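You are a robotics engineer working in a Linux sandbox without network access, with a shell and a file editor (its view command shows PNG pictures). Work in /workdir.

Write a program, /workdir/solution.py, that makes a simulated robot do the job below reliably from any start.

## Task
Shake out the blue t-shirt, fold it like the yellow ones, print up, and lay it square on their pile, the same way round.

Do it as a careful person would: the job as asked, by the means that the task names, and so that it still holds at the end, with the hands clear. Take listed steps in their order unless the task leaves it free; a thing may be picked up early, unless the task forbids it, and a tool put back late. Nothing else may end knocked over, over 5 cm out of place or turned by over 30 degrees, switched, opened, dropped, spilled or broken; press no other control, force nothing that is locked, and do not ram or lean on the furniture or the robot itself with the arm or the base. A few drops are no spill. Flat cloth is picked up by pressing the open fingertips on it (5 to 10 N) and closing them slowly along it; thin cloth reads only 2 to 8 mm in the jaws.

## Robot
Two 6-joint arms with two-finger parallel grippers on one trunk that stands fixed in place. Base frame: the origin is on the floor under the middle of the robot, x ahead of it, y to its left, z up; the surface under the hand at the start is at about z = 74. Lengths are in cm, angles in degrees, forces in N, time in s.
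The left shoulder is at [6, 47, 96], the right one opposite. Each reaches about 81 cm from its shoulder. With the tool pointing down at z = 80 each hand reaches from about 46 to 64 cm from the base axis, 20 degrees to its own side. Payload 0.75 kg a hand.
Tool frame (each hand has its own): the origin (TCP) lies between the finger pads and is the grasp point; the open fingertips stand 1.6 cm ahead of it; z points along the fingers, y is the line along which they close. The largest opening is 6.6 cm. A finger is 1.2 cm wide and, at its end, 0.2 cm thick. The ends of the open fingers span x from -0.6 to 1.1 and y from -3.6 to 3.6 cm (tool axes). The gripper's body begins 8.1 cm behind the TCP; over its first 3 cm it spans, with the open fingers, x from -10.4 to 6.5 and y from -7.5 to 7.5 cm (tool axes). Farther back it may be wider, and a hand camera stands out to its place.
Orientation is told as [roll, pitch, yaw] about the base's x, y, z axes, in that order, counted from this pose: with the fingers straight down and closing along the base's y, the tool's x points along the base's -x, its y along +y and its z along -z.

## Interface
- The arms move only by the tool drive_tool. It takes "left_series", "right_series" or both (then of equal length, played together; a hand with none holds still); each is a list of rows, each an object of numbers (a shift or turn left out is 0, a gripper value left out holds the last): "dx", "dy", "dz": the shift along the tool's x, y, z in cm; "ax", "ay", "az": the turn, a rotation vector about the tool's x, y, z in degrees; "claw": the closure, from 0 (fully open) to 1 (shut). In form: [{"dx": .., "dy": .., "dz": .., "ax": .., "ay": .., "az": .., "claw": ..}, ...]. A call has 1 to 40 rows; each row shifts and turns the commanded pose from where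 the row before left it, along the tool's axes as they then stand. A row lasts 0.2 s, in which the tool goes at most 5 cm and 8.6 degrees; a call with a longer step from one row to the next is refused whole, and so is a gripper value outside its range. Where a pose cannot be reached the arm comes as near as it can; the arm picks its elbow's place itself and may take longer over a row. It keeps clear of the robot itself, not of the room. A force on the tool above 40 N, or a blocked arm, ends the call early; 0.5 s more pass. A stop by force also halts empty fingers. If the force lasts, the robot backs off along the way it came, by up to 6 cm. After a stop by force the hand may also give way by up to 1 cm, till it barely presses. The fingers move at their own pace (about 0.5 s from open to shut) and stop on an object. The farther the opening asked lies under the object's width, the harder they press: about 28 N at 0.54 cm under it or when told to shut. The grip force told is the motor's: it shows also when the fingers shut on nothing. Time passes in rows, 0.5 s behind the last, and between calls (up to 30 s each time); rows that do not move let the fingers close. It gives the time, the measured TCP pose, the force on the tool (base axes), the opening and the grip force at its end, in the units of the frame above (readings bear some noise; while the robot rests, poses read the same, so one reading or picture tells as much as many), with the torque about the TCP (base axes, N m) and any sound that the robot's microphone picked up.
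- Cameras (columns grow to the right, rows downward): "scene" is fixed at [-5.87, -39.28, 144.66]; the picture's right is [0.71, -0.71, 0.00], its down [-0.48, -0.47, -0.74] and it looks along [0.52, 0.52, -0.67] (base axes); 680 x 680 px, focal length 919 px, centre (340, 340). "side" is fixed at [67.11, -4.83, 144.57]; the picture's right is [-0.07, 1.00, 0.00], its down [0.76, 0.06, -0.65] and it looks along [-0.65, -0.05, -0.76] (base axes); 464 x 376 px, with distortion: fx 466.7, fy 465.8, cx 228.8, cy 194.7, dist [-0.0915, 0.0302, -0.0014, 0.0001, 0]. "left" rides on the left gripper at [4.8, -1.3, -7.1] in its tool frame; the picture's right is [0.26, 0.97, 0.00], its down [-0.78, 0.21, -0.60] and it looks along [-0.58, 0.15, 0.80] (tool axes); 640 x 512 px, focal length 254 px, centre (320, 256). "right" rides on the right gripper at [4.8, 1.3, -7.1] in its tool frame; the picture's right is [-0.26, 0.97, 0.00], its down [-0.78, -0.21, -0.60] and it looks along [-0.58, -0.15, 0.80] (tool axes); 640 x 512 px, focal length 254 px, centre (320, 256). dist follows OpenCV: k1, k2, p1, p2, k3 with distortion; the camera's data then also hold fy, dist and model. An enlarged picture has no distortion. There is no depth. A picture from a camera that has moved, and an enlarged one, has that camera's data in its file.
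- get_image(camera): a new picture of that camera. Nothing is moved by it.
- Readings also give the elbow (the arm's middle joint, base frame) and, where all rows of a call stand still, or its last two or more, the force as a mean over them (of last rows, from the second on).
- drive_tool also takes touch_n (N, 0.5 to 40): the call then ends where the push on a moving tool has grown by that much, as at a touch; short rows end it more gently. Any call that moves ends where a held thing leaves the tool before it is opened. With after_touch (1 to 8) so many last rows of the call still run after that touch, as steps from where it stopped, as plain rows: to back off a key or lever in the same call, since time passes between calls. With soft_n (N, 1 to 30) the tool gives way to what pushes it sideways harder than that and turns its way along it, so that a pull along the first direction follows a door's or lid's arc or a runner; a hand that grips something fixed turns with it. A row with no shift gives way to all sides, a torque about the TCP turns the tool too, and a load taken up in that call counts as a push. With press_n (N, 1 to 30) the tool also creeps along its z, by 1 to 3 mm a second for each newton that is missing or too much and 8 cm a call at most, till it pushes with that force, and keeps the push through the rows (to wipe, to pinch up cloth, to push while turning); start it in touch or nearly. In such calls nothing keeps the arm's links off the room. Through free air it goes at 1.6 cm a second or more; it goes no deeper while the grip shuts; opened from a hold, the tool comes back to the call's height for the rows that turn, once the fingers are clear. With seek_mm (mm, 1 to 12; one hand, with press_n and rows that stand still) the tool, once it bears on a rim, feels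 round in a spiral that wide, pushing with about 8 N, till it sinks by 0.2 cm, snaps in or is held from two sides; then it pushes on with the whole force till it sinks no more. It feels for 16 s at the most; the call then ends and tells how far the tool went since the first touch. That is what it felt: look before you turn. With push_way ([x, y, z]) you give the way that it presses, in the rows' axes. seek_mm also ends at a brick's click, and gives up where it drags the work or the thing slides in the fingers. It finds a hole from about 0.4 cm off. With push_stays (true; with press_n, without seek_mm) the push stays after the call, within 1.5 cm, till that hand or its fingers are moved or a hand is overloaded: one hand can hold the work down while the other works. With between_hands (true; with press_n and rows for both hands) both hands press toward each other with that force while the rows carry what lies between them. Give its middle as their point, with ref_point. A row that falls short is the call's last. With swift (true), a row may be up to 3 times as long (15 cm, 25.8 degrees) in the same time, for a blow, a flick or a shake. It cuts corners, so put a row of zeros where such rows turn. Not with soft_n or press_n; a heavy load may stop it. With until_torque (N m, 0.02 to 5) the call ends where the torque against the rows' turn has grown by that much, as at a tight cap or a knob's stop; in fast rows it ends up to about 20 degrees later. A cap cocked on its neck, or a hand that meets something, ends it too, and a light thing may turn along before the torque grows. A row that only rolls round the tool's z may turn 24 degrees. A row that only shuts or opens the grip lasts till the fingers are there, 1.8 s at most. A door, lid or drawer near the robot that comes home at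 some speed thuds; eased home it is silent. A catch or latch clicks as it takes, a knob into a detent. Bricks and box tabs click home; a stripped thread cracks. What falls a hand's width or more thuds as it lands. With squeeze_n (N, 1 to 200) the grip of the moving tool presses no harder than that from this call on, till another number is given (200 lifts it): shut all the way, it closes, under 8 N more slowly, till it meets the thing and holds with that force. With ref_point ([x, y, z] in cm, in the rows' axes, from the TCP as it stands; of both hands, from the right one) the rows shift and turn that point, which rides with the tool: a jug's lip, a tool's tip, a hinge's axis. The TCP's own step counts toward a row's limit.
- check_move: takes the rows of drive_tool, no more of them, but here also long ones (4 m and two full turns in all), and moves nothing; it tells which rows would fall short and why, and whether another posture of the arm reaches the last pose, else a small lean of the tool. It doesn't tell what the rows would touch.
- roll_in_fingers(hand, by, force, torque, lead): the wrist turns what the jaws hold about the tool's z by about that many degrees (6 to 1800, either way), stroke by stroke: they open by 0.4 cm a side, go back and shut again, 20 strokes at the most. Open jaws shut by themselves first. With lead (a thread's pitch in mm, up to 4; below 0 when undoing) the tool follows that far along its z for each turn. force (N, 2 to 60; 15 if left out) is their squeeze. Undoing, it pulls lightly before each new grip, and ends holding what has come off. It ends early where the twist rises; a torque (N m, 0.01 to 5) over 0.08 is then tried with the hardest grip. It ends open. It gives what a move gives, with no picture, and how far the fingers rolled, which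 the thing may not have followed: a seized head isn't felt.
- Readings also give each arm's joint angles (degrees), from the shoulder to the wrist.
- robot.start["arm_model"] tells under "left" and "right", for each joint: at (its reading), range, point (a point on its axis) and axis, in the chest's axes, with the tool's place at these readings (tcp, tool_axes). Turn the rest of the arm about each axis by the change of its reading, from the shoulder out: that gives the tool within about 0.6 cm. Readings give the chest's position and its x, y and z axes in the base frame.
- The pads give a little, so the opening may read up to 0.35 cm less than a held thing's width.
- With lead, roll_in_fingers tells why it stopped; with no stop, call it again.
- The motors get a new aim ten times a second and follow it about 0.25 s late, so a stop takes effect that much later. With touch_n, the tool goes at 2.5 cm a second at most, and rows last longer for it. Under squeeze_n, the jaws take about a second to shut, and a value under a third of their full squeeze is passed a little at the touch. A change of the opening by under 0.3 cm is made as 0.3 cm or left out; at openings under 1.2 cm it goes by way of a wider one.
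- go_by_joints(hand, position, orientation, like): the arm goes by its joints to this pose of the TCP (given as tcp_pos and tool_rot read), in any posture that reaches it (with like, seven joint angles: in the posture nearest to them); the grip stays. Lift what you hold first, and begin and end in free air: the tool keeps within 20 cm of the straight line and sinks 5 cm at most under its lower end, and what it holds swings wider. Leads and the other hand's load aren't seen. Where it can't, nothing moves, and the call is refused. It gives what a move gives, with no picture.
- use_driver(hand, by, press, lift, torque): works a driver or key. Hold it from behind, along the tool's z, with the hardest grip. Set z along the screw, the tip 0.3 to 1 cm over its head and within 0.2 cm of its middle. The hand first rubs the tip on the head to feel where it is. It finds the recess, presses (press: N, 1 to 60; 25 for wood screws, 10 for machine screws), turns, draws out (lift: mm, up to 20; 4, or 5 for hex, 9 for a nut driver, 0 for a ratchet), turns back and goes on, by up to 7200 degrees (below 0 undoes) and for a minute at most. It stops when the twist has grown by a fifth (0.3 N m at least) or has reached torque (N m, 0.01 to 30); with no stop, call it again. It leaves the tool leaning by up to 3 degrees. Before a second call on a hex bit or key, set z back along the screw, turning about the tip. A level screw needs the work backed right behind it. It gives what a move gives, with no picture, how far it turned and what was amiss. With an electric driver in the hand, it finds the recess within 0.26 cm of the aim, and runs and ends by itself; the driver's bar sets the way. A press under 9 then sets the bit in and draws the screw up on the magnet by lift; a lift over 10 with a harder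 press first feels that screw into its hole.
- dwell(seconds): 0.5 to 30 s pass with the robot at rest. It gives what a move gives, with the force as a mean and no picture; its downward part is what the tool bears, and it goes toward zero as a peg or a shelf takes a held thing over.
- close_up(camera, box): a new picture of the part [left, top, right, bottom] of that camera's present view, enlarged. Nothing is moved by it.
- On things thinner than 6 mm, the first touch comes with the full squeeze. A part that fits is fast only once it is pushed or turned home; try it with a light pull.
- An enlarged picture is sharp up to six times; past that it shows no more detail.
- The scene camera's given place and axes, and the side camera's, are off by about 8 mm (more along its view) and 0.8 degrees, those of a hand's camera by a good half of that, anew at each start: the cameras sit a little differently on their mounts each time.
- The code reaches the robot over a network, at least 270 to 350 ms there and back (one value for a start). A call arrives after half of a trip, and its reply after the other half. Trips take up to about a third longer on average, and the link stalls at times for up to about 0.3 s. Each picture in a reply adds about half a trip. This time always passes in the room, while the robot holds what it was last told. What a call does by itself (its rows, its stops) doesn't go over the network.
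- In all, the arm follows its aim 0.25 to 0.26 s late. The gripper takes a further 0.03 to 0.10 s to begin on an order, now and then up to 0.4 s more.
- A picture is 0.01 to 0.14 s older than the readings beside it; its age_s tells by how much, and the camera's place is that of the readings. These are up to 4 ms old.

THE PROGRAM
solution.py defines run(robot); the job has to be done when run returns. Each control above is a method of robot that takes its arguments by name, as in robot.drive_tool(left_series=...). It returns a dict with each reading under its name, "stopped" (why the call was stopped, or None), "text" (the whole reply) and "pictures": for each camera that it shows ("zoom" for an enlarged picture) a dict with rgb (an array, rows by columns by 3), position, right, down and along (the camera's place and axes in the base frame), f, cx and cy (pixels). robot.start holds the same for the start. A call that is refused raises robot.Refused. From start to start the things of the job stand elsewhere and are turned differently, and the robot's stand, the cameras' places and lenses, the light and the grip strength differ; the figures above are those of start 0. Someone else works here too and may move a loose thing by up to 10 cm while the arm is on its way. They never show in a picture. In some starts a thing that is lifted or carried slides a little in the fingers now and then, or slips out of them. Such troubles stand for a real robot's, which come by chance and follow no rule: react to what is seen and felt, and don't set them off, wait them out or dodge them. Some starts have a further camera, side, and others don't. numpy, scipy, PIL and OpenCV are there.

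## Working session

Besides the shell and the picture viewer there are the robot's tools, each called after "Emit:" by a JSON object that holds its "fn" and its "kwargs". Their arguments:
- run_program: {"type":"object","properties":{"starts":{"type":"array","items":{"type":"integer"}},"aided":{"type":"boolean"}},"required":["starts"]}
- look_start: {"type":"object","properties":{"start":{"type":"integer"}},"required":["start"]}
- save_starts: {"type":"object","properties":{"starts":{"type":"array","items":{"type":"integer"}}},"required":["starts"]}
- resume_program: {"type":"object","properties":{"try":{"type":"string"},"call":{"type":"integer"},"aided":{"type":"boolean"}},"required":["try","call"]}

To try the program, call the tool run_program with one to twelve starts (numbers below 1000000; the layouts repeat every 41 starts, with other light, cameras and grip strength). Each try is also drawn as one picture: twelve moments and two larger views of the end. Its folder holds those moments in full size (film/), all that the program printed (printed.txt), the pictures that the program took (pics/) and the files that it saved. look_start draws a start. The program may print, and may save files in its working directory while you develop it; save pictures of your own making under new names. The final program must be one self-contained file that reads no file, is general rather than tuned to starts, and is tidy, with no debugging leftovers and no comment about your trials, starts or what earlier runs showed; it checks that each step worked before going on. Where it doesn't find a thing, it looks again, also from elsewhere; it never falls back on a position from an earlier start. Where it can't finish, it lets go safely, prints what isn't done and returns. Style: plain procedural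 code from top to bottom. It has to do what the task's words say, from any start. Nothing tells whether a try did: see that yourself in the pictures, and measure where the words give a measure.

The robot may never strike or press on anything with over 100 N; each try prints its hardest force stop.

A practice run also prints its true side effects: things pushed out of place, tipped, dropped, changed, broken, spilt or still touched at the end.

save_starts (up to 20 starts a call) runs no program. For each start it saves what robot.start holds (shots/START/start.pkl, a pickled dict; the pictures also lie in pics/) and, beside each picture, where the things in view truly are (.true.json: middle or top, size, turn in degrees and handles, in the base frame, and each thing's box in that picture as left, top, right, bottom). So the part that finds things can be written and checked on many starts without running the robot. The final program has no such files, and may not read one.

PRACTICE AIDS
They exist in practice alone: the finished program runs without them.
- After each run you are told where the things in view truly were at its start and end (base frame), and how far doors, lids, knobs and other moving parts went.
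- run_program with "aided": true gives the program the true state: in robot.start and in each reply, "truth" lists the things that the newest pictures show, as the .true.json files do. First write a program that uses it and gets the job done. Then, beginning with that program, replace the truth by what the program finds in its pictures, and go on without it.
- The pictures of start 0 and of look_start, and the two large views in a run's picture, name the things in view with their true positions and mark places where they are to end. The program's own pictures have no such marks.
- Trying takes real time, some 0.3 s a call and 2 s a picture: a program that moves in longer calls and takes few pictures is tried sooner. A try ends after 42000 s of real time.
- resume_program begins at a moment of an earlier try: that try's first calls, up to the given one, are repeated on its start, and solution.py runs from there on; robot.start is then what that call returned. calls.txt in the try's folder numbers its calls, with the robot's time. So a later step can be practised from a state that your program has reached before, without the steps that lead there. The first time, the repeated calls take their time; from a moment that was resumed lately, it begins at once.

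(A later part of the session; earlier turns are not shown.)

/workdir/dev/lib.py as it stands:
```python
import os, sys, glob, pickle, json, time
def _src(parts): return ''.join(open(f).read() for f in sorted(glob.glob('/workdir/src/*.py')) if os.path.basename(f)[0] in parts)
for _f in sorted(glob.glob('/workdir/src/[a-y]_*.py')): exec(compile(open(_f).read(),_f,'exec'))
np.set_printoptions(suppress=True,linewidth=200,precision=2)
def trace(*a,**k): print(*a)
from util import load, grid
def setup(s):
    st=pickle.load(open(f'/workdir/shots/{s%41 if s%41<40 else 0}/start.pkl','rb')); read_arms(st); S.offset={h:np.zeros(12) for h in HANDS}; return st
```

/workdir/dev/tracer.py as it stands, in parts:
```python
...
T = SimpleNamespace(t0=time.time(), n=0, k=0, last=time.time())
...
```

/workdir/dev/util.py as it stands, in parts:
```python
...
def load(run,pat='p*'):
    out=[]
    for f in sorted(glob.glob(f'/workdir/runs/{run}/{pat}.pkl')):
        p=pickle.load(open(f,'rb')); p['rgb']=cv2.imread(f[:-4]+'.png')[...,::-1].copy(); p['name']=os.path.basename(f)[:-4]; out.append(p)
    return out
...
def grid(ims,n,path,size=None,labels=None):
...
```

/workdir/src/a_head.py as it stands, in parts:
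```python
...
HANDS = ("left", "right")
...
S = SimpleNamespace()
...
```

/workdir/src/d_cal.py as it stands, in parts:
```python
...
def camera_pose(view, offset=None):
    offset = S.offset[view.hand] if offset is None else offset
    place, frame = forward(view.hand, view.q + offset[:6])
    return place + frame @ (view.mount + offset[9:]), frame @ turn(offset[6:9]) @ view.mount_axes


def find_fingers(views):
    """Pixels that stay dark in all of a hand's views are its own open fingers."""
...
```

```bash
cd /workdir; cat >> dev/lib.py <<'E'
def loadv(run):
    out={}
    for f in sorted(glob.glob(f'/workdir/runs/{run}/v*.pkl')):
        d,off,truth=pickle.load(open(f,'rb')); v=SimpleNamespace(**d); v.rgb=cv2.imread(f[:-4]+'.png')[...,::-1].copy(); v.truth=truth; v.off=off
        out[int(os.path.basename(f)[1:4])]=v
    return out
def ready(run):
    setup(0); V=loadv(run); L=list(V.values()); S.offset=L[-1].off
    S.fingers={h:find_fingers([v for v in L[:12] if v.hand==h]) for h in HANDS}
    return V
def orth(v,box=(12,82,-50,35),s=6,z=74.2):
    C,R=camera_pose(v); K=np.array([[v.f,0,v.centre[0]],[0,v.f,v.centre[1]],[0,0,1]])
    H=K@R.T@np.array([[0,-1/s,box[1]-C[0]],[-1/s,0,box[3]-C[1]],[0,0,z-C[2]]]); size=(int((box[3]-box[2])*s),int((box[1]-box[0])*s))
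    return cv2.warpPerspective(v.rgb,H,size,flags=cv2.WARP_INVERSE_MAP|cv2.INTER_LINEAR)
E
cat > dev/t5.py <<'E'
from lib import *
ST=[0,2,4,6,10,11,13,15,17,18,19,27]; ims=[]; hang=[]
for s in ST:
    V=ready(f'005_start{s}'); L=list(V.values())
    ims.append(orth(L[-1],s=5.5)); hang.append(cv2.imread(glob.glob(f'/workdir/runs/005_start{s}/*hang.jpg')[0])[...,::-1])
grid(ims,4,'/workdir/v/a.jpg',labels=ST); grid(hang,4,'/workdir/v/b.jpg',size=380,labels=ST)
E
cd dev; python3 t5.py; cd ..; sed -n '/#29/,$p' runs/005_start0/trace.txt | cut -c1-150 | grep -v snap | grep -v '^[a-z]*_' | head -60; for s in 0 2 4 6 10 11 13 15 17 18 19 27; do echo "== $s $(grep -h '^half' runs/005_start$s/trace.txt | cut -c1-60) $(grep -o ' w [0-9.]*' runs/005_start$s/trace.txt | sed -n 25,40p | tr -d 'w\n') $(grep -o 'real [0-9]*' runs/005_start$s/trace.txt | tail -1)"; done
```

```text
#29 move 3 real 173 t 40.5 
      l goal [33.4  1.3 75.2] err [ 0.1 -0.2  0.5] tilt 0 F [-4.7, 9.0, 14.1] w 3.36
      r goal [ 38.6 -22.2  75.2] err [0.  0.1 0.5] tilt 0 F [-6.8, -6.2, 15.9] w 3.40
      own [[29.1, -7.5, 74.1], [36.2, -9.2, 74.1], [38.3, -20.4, 74.0], [34.4, -1.3, 74.0]] neck [43.9, -14.6, 74.5] open 0.2
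#30 move 5 real 275 t 42.4 
      l goal [33.6 -0.4 75.4] err [ 0.4 -0.2  0.3] tilt 0 F [-4.4, 10.8, 11.9] w 0.22
      r goal [ 39.2 -20.6  75.4] err [ 0.1 -0.2  0.3] tilt 0 F [-5.7, -6.2, 11.9] w 0.22
      own [[29.1, -7.5, 74.1], [36.2, -9.2, 74.1], [38.6, -20.3, 74.0], [34.7, -1.6, 74.0]] neck [43.9, -14.6, 74.5] open 0.2
held {'right': True, 'left': True}
#31 move 9 real 407 t 45.3 
      l goal [ 42.  11. 112.] err [ 0.2 -0.5 -0.9] tilt 6 F [-1.8, 1.6, 0.1] w 0.20
      r goal [ 42. -23. 112.] err [ 0.   0.3 -0.6] tilt 1 F [-8.0, -4.4, -6.1] w 0.22
      own [[45.8, 7.0, 76.0], [40.7, -21.8, 76.9], [41.0, -23.0, 109.2], [43.4, 10.9, 107.8]] neck [51.8, -9.4, 95.1] open 0.29
#32 move 14 real 446 t 46.6 stopped in row 2 (left hand): the force on the tool changed by as much as was asked; the commanded pose now lies on the ro
      l goal [ 42.  18. 112.] err [ 0.4 -7.4 -1. ] tilt 6 F [-6.9, 7.7, -6.1] w 0.20
      r goal [ 42. -30. 112.] err [ 0.1  7.  -0.7] tilt 1 F [0.7, -0.8, -0.2] w 0.22
      own [[43.1, 7.9, 75.7], [40.1, -21.8, 76.9], [41.0, -23.2, 109.1], [43.5, 11.0, 107.6]] neck [51.3, -9.5, 94.7] open 0.29
half 16.48 time_s: 46.6
left joints allow a turn about the tool's z of: [220.0, -130.0]
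right joints allow a turn about the tool's z of: [140.0, -210.0]
chest position: [0.0, 0.0, 95.99]
chest axes: [[1.0, 0.0, 0.0], [0.0, 1.0, 0.0], [0.0, 0.0, 1.0]]
stopped in row 2 (left hand): the force on the tool changed by as much as was asked; the commanded pose now lies on the row's line, as far along as th
hang
#34 move 5 real 509 t 49.3 
      l goal [ 42.   10.5 112. ] err [-0.1 -0.2  3.9] tilt 15 F [-4.4, 3.2, -2.4] w 0.20
      r goal [ 42.  -22.5 112. ] err [-0.6  0.7  4.7] tilt 2 F [-7.2, -6.5, -7.3] w 0.22
      !! left hand out of reach, approached as far as the arm can row 2 (row 2: the arm is stretched; short by 1.0 cm and 1.0 degrees)
      own [[41.1, 9.2, 80.2], [38.6, -20.8, 82.3], [40.5, -21.9, 114.5], [43.1, 10.7, 112.7]] neck [50.6, -9.2, 98.9] open 0.28
#35 move 7 real 537 t 50.8 
      l goal [ 60.   10.5 106. ] err [-7.4 -0.6  7.3] tilt 31 F [2.7, -2.3, 1.5] w 0.20
      r goal [ 60.  -22.5 106. ] err [-8.1  0.6  8.5] tilt 15 F [-5.4, -2.9, -3.7] w 0.22
      !! right hand out of reach, approached as far as the arm can row 3 (row 3: the arm is stretched; short by 0.8 cm and 1.0 degrees)
      own [[57.7, 8.0, 78.2], [53.5, -21.5, 80.1], [51.4, -21.9, 112.3], [54.5, 9.9, 110.5]] neck [63.6, -9.7, 97.9] open 0.27
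far
#37 move 13 real 618 t 54.9 
      l goal [29.  10.5 77.5] err [-8.8 -0.4  8.7] tilt 4 F [3.3, -6.4, -1.3] w 0.20
      r goal [ 29.  -22.5  77.5] err [-9.1 -1.6 10.4] tilt 5 F [3.9, 4.3, -1.0] w 0.22
      own [[49.5, 7.0, 75.0], [43.1, -19.9, 74.1], [18.9, -24.4, 85.7], [21.5, 10.5, 82.9]] neck [33.2, -10.7, 75.0] open 0.56
#38 move 6 real 666 t 56.9 
      l goal [29.  13.5 91.5] err [-8.   0.   8.3] tilt 4 F [-0.4, 0.9, -3.7] w 6.60
      r goal [ 29.  -25.5  91.5] err [-8.9 -1.3  9.8] tilt 5 F [-0.3, 0.2, -3.1] w 6.56
      own [[49.4, 7.0, 75.0], [43.0, -19.9, 74.1], [21.1, -27.0, 68.2], [22.9, 12.0, 74.2]] neck [33.5, -10.6, 74.6] open 0.59
#39 move 12 real 701 t 60.1 
      l goal [ 35.  24. 115.] err [-7.4 -0.7  7.2] tilt 3 F [-4.4, 4.7, -8.1] w 6.60
      r goal [ 35. -36. 115.] err [-8.6  1.5  6.7] tilt 4 F [-4.6, -1.3, -6.4] w 6.56
      !! right hand out of reach, approached as far as the arm can row 11 (row 11: joint 5 at its end (1 is at the shoulder); short by 2.1 cm and 7.0 
      own [[49.4, 7.0, 75.0], [43.0, -19.9, 74.1], [20.9, -27.0, 68.2], [22.9, 12.0, 74.2]] neck [33.5, -10.6, 74.6] open 0.59
#42 move 5 real 712 t 63.0 
      l goal [ 55.  26. 112.] err [-8.1  1.6  6. ] tilt 10 F [-8.3, 3.7, -6.7] w 6.60
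      r goal [ 55. -38. 112.] err [-10.4  -3.5   5.5] tilt 2 F [-7.5, -0.5, -6.1] w 6.56
      own [[49.4, 7.0, 75.0], [43.0, -19.9, 74.1], [20.9, -27.0, 68.2], [22.9, 12.0, 74.2]] neck [33.5, -10.6, 74.6] open 0.59
#45 move 23 real 727 t 68.3 
      l goal [ 55.  26. 112.] err [-7.9  1.7  6. ] tilt 10 F [-5.5, 2.7, -3.3] w 6.60
      r goal [ 42.  -8. 120.] err [ -0.2 -11.3   2.2] tilt 16 F [-2.2, -2.4, -1.4] w 6.56
      !! right hand out of reach, approached as far as the arm can row 16 (row 16: joint 5 at its end (1 is at the shoulder); short by 0.9 cm and 4.0 
      own [[49.4, 7.0, 75.0], [43.0, -19.9, 74.1], [20.9, -27.0, 68.2], [22.9, 12.0, 74.2]] neck [33.5, -10.6, 74.6] open 0.59
== 0 half 16.48 time_s: 46.6   3.36  3.40  0.22  0.22  0.20  0.22  0.20  0.22  0.20  0.22  0.20  0.22  0.20  0.22  6.60  6.56 real 727
== 2    3.40  3.67  0.19  0.27  0.19  0.24  0.19  0.24  0.19  0.24  0.19  0.24  0.19  0.24  6.56  6.59 real 818
== 4    3.38  3.35  0.25  0.16  0.23  0.16  0.23  0.16  0.23  0.16  0.23  0.16  0.23  0.16  6.57  6.55 real 814
== 6 half 16.86 time_s: 44.6   3.42  3.38  0.25  0.00  0.22  0.00  0.22  0.00  0.22  0.00  0.22  0.00  4.64  4.61  6.55  6.59 real 718
== 10    3.48  3.42  0.23  0.23  0.23  0.23  0.23  0.23  0.23  0.23  0.23  0.23  6.61  6.58  6.61  6.58 real 761
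== 11    3.46  3.52  0.18  0.23  0.18  0.21  0.18  0.21  0.18  0.21  0.17  0.21  6.60  6.60  6.60  6.60 real 800
== 13 half 16.47 time_s: 46.1   3.34  3.36  0.24  0.23  0.24  0.22  0.24  0.22  0.24  0.22  0.24  0.22  0.23  0.22  6.60  6.59 real 744
== 15    3.48  3.40  0.21  0.03  0.21  0.00  0.21  0.00  0.21  0.00  0.21  0.00  0.21  0.00  6.55  6.60 real 821
== 17    3.42  3.47  0.25  0.22  0.25  0.20  0.25  0.20  0.25  0.20  0.25  0.20  0.25  0.20  6.61  6.61 real 819
== 18 half 16.65 time_s: 45.6   3.42  3.40  0.25  0.00  0.23  0.00  0.23  0.00  0.23  0.00  0.23  0.00  6.61  6.59  6.61  6.59 real 751
== 19    3.43  3.48  0.24  0.24  0.24  0.24  0.24  0.24  0.22  0.24  0.22  0.24  6.59  6.56  6.59  6.56 real 737
== 27    3.42  3.38  0.00  0.19  0.00  0.19  0.00  0.19  0.00  0.19  0.00  0.19  6.60  6.60  6.60  6.60 real 794
```

View /workdir/v/a.jpg

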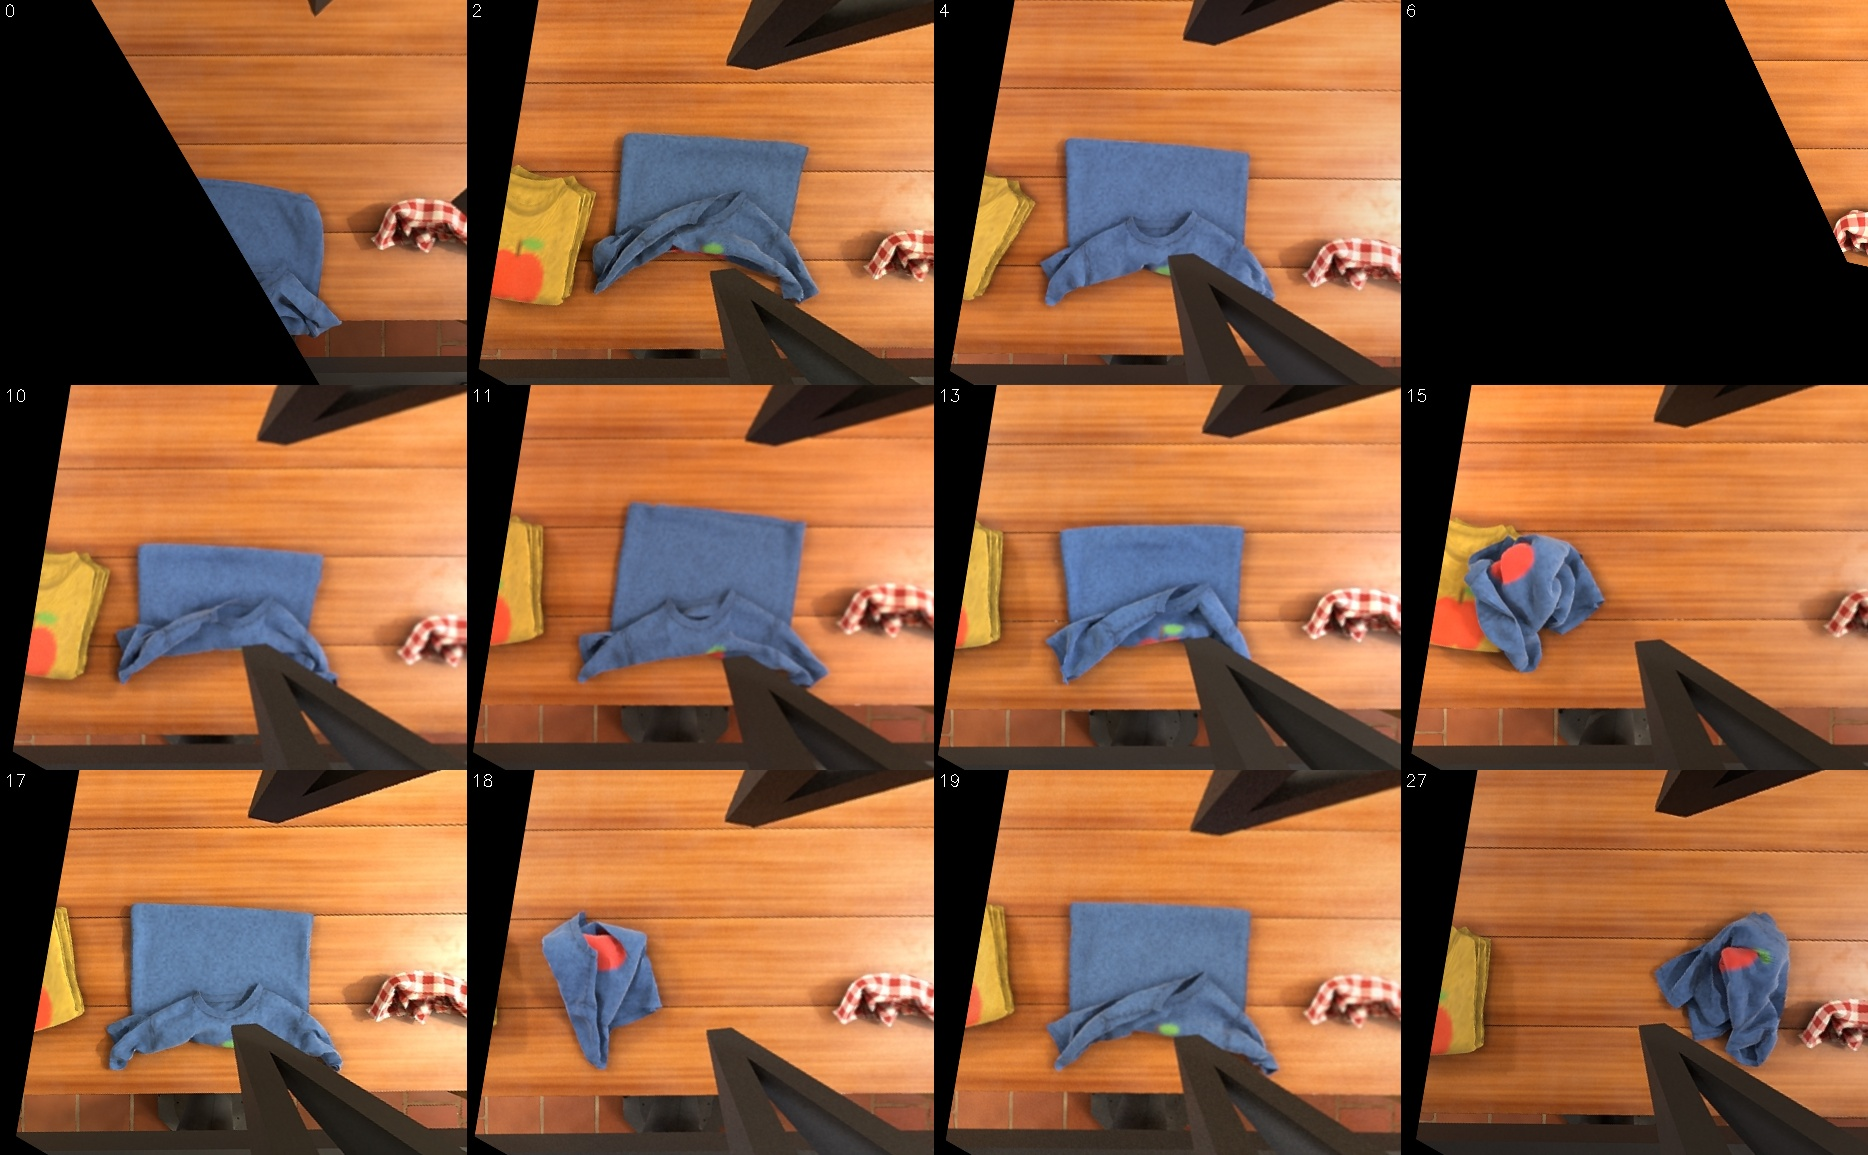

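View /workdir/v/b.jpg

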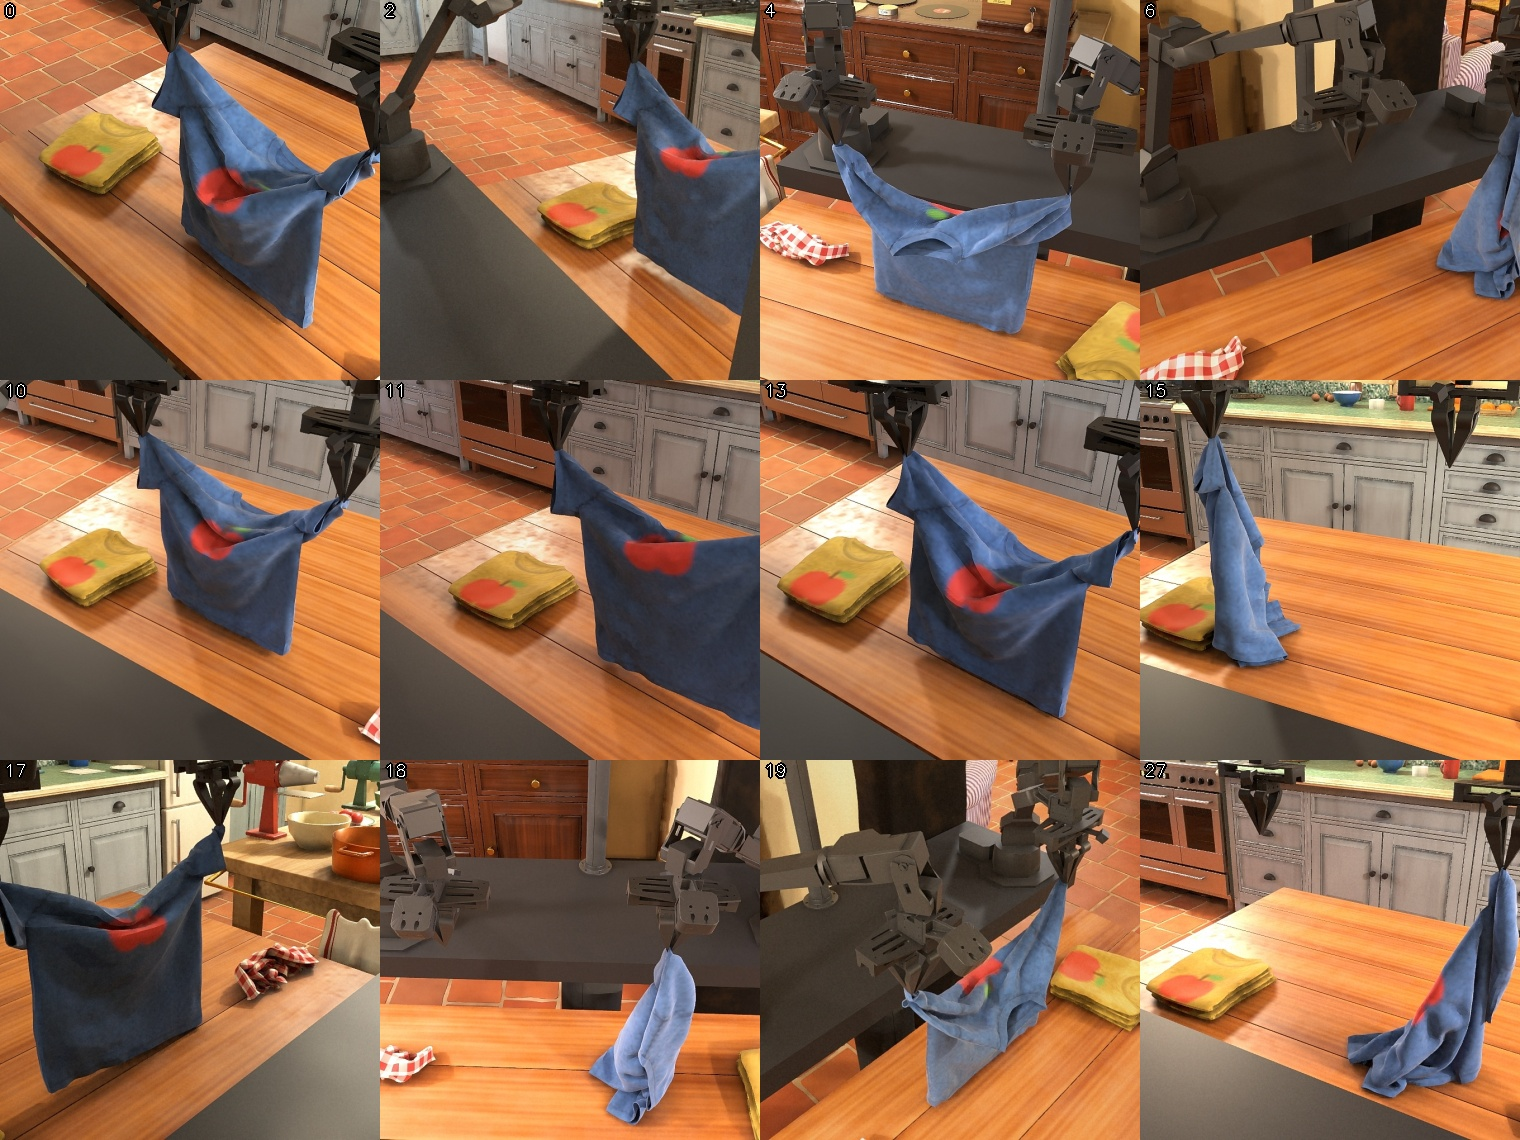

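```bash
cd /workdir; ls; ls src dev runs; wc -l src/* dev/*.py; cat src/a_head.py src/b_arm.py src/c_move.py
```

```text
__pycache__
dev
pics
runs
shots
solution.py
src
start0
v
dev:
ba.py
ba2.py
base.py
build.sh
e2.py
e3.py
lib.py
mock.py
ov.py
t1.py
t2.py
t3.py
t4.py
t5.py
tracer.py
util.py

runs:
003_start0
004_start0
004_start10
004_start18
004_start2
004_start4
004_start6
005_start0
005_start10
005_start11
005_start13
005_start15
005_start17
005_start18
005_start19
005_start2
005_start27
005_start4
005_start6

src:
a_head.py
b_arm.py
c_move.py
d_cal.py
f_grip.py
   67 src/a_head.py
   82 src/b_arm.py
  122 src/c_move.py
   92 src/d_cal.py
   52 src/f_grip.py
   64 dev/ba.py
   61 dev/ba2.py
  103 dev/base.py
   27 dev/e2.py
   59 dev/e3.py
   22 dev/lib.py
   38 dev/mock.py
   17 dev/ov.py
   13 dev/t1.py
    3 dev/t2.py
   17 dev/t3.py
   10 dev/t4.py
    6 dev/t5.py
   39 dev/tracer.py
   27 dev/util.py
  921 total
"""Shake out the blue t-shirt, fold it like the yellow ones and lay it on their pile."""
from types import SimpleNamespace

import cv2
import numpy as np
from scipy import ndimage
from scipy.spatial import cKDTree
from scipy.spatial.transform import Rotation

HANDS = ("left", "right")
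SIDE = {"left": 1, "right": -1}
TABLE = 74.0
UP = np.array([0.0, 0.0, 1.0])
TOOL_DOWN = np.diag([-1.0, 1.0, -1.0])
TIP = 1.6
JAW = 6.6

S = SimpleNamespace()


class GiveUp(Exception):
    """The job cannot be carried on."""


# ---------------------------------------------------------------- geometry

def norm(v):
    return float(np.linalg.norm(v))


def unit(v):
    return np.asarray(v, float) / max(norm(v), 1e-9)


def heading(degrees):
    return np.array([np.cos(np.radians(degrees)), np.sin(np.radians(degrees))])


def bearing(v):
    return float(np.degrees(np.arctan2(v[1], v[0])))


def wrap(degrees, period=360.0):
    return (degrees + period / 2) % period - period / 2


def left_of(v):
    return np.array([-v[1], v[0]])


def above(xy, height):
    return np.array([xy[0], xy[1], TABLE + height])


def turn(vector):
    return Rotation.from_rotvec(vector, degrees=True).as_matrix()


def turn_between(a, b):
    """Rotation vector, in a's axes, that turns frame a into frame b."""
    return Rotation.from_matrix(a.T @ b).as_rotvec(degrees=True)


def tool_axes(roll_pitch_yaw):
    return Rotation.from_euler("xyz", roll_pitch_yaw, degrees=True).as_matrix() @ TOOL_DOWN


# ---------------------------------------------------------------- arms

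JOINTS = [0, 1, 3, 4, 5, 6]
ELBOW_SET = np.array([0, -11.3, 11.3, 0, 0, 0])
LIMITS = np.array([[-165, 165], [-98, 67], [19, 170], [-165, 165], [10, 121], [-166, 166]])


def read_arms(start):
    """Shoulder places and link lengths, from the arm model."""
    S.shoulder, S.links = {}, {}
    for hand in HANDS:
        model = start["arm_model"][hand]
        chain = np.array([model["point"][1], model["point"][3], model["point"][5], model["tcp"]])
        S.shoulder[hand] = chain[0] + start["chest position"]
        S.links[hand] = np.linalg.norm(np.diff(chain, axis=0), axis=1)


def joint_axes(hand, q):
    """Each joint's axis and a point on it, then the TCP and the tool's axes."""
    sign = -SIDE[hand]
    axes = np.array([[0, 0, sign], [0, 1, 0], [0, 1, 0], [0, 0, sign], [0, 1, 0], [0, 0, sign]], float)
    upper, fore, tool = S.links[hand]
    place, frame, ways, points = S.shoulder[hand], np.eye(3), [], []
    for axis, angle, length in zip(axes, q - ELBOW_SET, (0, upper, fore, 0, 0, tool)):
        ways.append(frame @ axis)
        points.append(place)
        frame = frame @ turn(axis * angle)
        place = place + length * frame[:, 2]
    return np.array(ways), np.array(points), place, frame


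def forward(hand, q):
    return joint_axes(hand, q)[2:]


def inverse(hand, place, frame):
    """Joint angles for a tool pose, elbow up; a wrist out of reach gives a straight arm."""
    upper, fore, tool = S.links[hand]
    wrist = place - tool * frame[:, 2] - S.shoulder[hand]
    swing = np.arctan2(wrist[1], wrist[0])
    bend = np.arccos(np.clip((wrist @ wrist - upper ** 2 - fore ** 2) / (2 * upper * fore), -1, 1))
    rise = (np.arctan2(wrist[2], np.hypot(wrist[0], wrist[1]))
            + np.arctan2(fore * np.sin(bend), upper + fore * np.cos(bend)))
    hinge = np.array([-np.sin(swing), np.cos(swing), 0])
    along = np.cos(rise - bend) * np.array([np.cos(swing), np.sin(swing), 0]) + np.sin(rise - bend) * UP
    pitch_axis = unit(np.cross(along, frame[:, 2]))
    twist = np.arctan2(np.cross(hinge, pitch_axis) @ along, hinge @ pitch_axis)
    pitch = np.arccos(np.clip(along @ frame[:, 2], -1, 1))
    roll = np.arctan2(np.cross(pitch_axis, frame[:, 1]) @ frame[:, 2], pitch_axis @ frame[:, 1])
    sign = -SIDE[hand]
    return np.degrees([sign * swing, np.pi / 2 - rise, bend, sign * twist, pitch, sign * roll]) + ELBOW_SET


def motor_angles(hand, place, frame):
    return inverse(hand, place, frame) - S.offset[hand][:6]


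def reaches(hand, place, frame):
    q = motor_angles(hand, place, frame)
    return bool(np.all(q > LIMITS[:, 0]) and np.all(q < LIMITS[:, 1]))


def leaning(hand, place, frame, least=0.0):
    """The frame, leaned away from the shoulder by as little as it takes to reach the place."""
    axis = unit(np.cross(place - S.shoulder[hand], UP))
    for lean in np.arange(least, 100.0, 1.5):
        leaned = turn(axis * lean) @ frame
        if reaches(hand, place, leaned):
            return leaned
    return None


def read_joints(hand, reading=None):
    """Joint angles that give exactly the pose that was read."""
    reading = reading or S.reading
    return inverse(hand, np.array(reading[hand + "_tcp_pos"]), tool_axes(reading[hand + "_tool_rot"]))


def true_pose(hand):
    return forward(hand, read_joints(hand) + S.offset[hand][:6])


# ---------------------------------------------------------------- moving

def pose(place=None, frame=None, gap=None):
    """What a hand is to reach: TCP, tool axes and opening. What is left out stays."""
    return place, frame, gap


def rows_for(legs):
    """Cut legs into steps of one row each. A leg holds a pose for one or both hands, and may
    give the least number of rows ("rows") and the longest step ("step")."""
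    now, steps = dict(S.goal), []
    for leg in legs:
        ends = {hand: tuple(old if new is None else new for old, new in zip(now[hand], leg.get(hand, pose())))
                for hand in HANDS}
        step, count = leg.get("step", 4.6), leg.get("rows", 1)
        turns = {hand: turn_between(now[hand][1], ends[hand][1]) for hand in HANDS}
        for hand in HANDS:
            count = max(count, int(np.ceil(norm(ends[hand][0] - now[hand][0]) / step)),
                        int(np.ceil(norm(turns[hand]) / (1.7 * max(step, 4.6)))))
        for share in np.arange(1, count + 1) / count:
            steps.append({})
            for hand in HANDS:
                place = now[hand][0] + share * (ends[hand][0] - now[hand][0])
                frame = now[hand][1] @ turn(share * turns[hand])
                if norm(turns[hand]) > 100:
                    first, last = inverse(hand, *now[hand][:2]), inverse(hand, *ends[hand][:2])
                    frame = forward(hand, first + share * (last - first))[1]
                if not reaches(hand, place, frame):
                    frame = leaning(hand, place, frame)
                    if frame is None:
                        raise GiveUp("the %s hand cannot reach %s" % (hand, place.round()))
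                steps[-1][hand] = (place, frame, now[hand][2] + share * (ends[hand][2] - now[hand][2]))
        now = dict(steps[-1])
    return steps


def motor_rows(steps, limit):
    """The rows that drive_tool takes, each with the goal and the command that it leads to."""
    aim, rows = dict(S.aim), []
    for step in steps:
        ends = {hand: forward(hand, motor_angles(hand, *step[hand][:2])) for hand in HANDS}
        ends = {hand: (ends[hand][0] + S.nudge[hand], ends[hand][1]) for hand in HANDS}
        parts = int(np.ceil(max(max(norm(ends[hand][0] - aim[hand][0]) / 4.98,
                                    norm(turn_between(aim[hand][1], ends[hand][1])) / 8.58, 1e-6)
                                for hand in HANDS) / limit))
        for left in range(parts, 0, -1):
            row = {}
            for hand in HANDS:
                place, frame = aim[hand]
                shift, twist = (ends[hand][0] - place) / left, turn_between(frame, ends[hand][1]) / left
                values = [*(frame.T @ shift), *twist, np.clip(1 - step[hand][2] / JAW, 0, 1)]
                row[hand] = dict(zip(("dx", "dy", "dz", "ax", "ay", "az", "claw"), map(float, values)))
                aim[hand] = (place + shift, frame @ turn(twist))
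            rows.append((row, step, dict(aim)))
    return rows


def move(*legs, **options):
    """Play the legs. Returns whether they ran to their end."""
    hands = [hand for hand in HANDS if any(hand in leg for leg in legs)]
    rows = motor_rows(rows_for(legs), 3 if options.get("swift") else 1)
    for begin in range(0, len(rows), 40):
        chunk = rows[begin:begin + 40]
        series = {hand + "_series": [row[hand] for row, _, _ in chunk] for hand in hands}
        S.reading = S.robot.drive_tool(**series, **options)
        for hand in hands:
            S.goal[hand], S.aim[hand] = chunk[-1][1][hand], chunk[-1][2][hand]
        trace("move", len(chunk), reading=True)
        if S.reading["stopped"]:
            for hand in hands:
                S.goal[hand] = (*true_pose(hand), S.goal[hand][2])
                S.aim[hand] = forward(hand, read_joints(hand))
                S.nudge[hand], S.adrift[hand] = np.zeros(3), True
            return False
    return True


def anchor(hand):
    """Go to the present goal by joints, so that the command is known exactly again."""
    place, frame, gap = S.goal[hand]
    S.goal[hand] = (place, leaning(hand, place, frame), gap)
    S.aim[hand] = forward(hand, motor_angles(hand, *S.goal[hand][:2]))
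    angles = Rotation.from_matrix(S.aim[hand][1] @ TOOL_DOWN).as_euler("xyz", degrees=True)
    S.reading = S.robot.go_by_joints(hand=hand, position=S.aim[hand][0].tolist(), orientation=angles.tolist(),
                                     like=list(S.reading[hand + "_joint angles"]))
    S.nudge[hand], S.adrift[hand] = np.zeros(3), False
    trace("anchor", hand, reading=True)


def trim(hands):
    """Add to the command what the soft joints have left the hands short of, sideways."""
    for hand in hands:
        short = (S.goal[hand][0] - true_pose(hand)[0]) * [1, 1, 0]
        S.nudge[hand] = np.clip(S.nudge[hand] + 0.8 * short, -1.2, 1.2)


def width(hand):
    return S.reading[hand + "_grip_width"]


def snap(hand):
    view = as_view(hand, S.robot.get_image(camera=hand)["pictures"][hand], S.reading)
    trace("snap", hand, view=view)
    return view


def wake(robot):
    S.robot, S.reading = robot, robot.start
    read_arms(robot.start)
    S.offset = {hand: np.zeros(len(OFFSET_SPREAD)) for hand in HANDS}
    S.goal = {hand: (*true_pose(hand), JAW) for hand in HANDS}
    S.aim = {hand: S.goal[hand][:2] for hand in HANDS}
    S.nudge = {hand: np.zeros(3) for hand in HANDS}
    S.adrift = {hand: True for hand in HANDS}


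def upright(hand, place, yaw):
    """An open hand at this place, as nearly upright as it can be; yaw is told for the left hand."""
    place = np.array(place, float)
    return pose(place, leaning(hand, place, tool_axes([0, 0, yaw * SIDE[hand]])), JAW)
```

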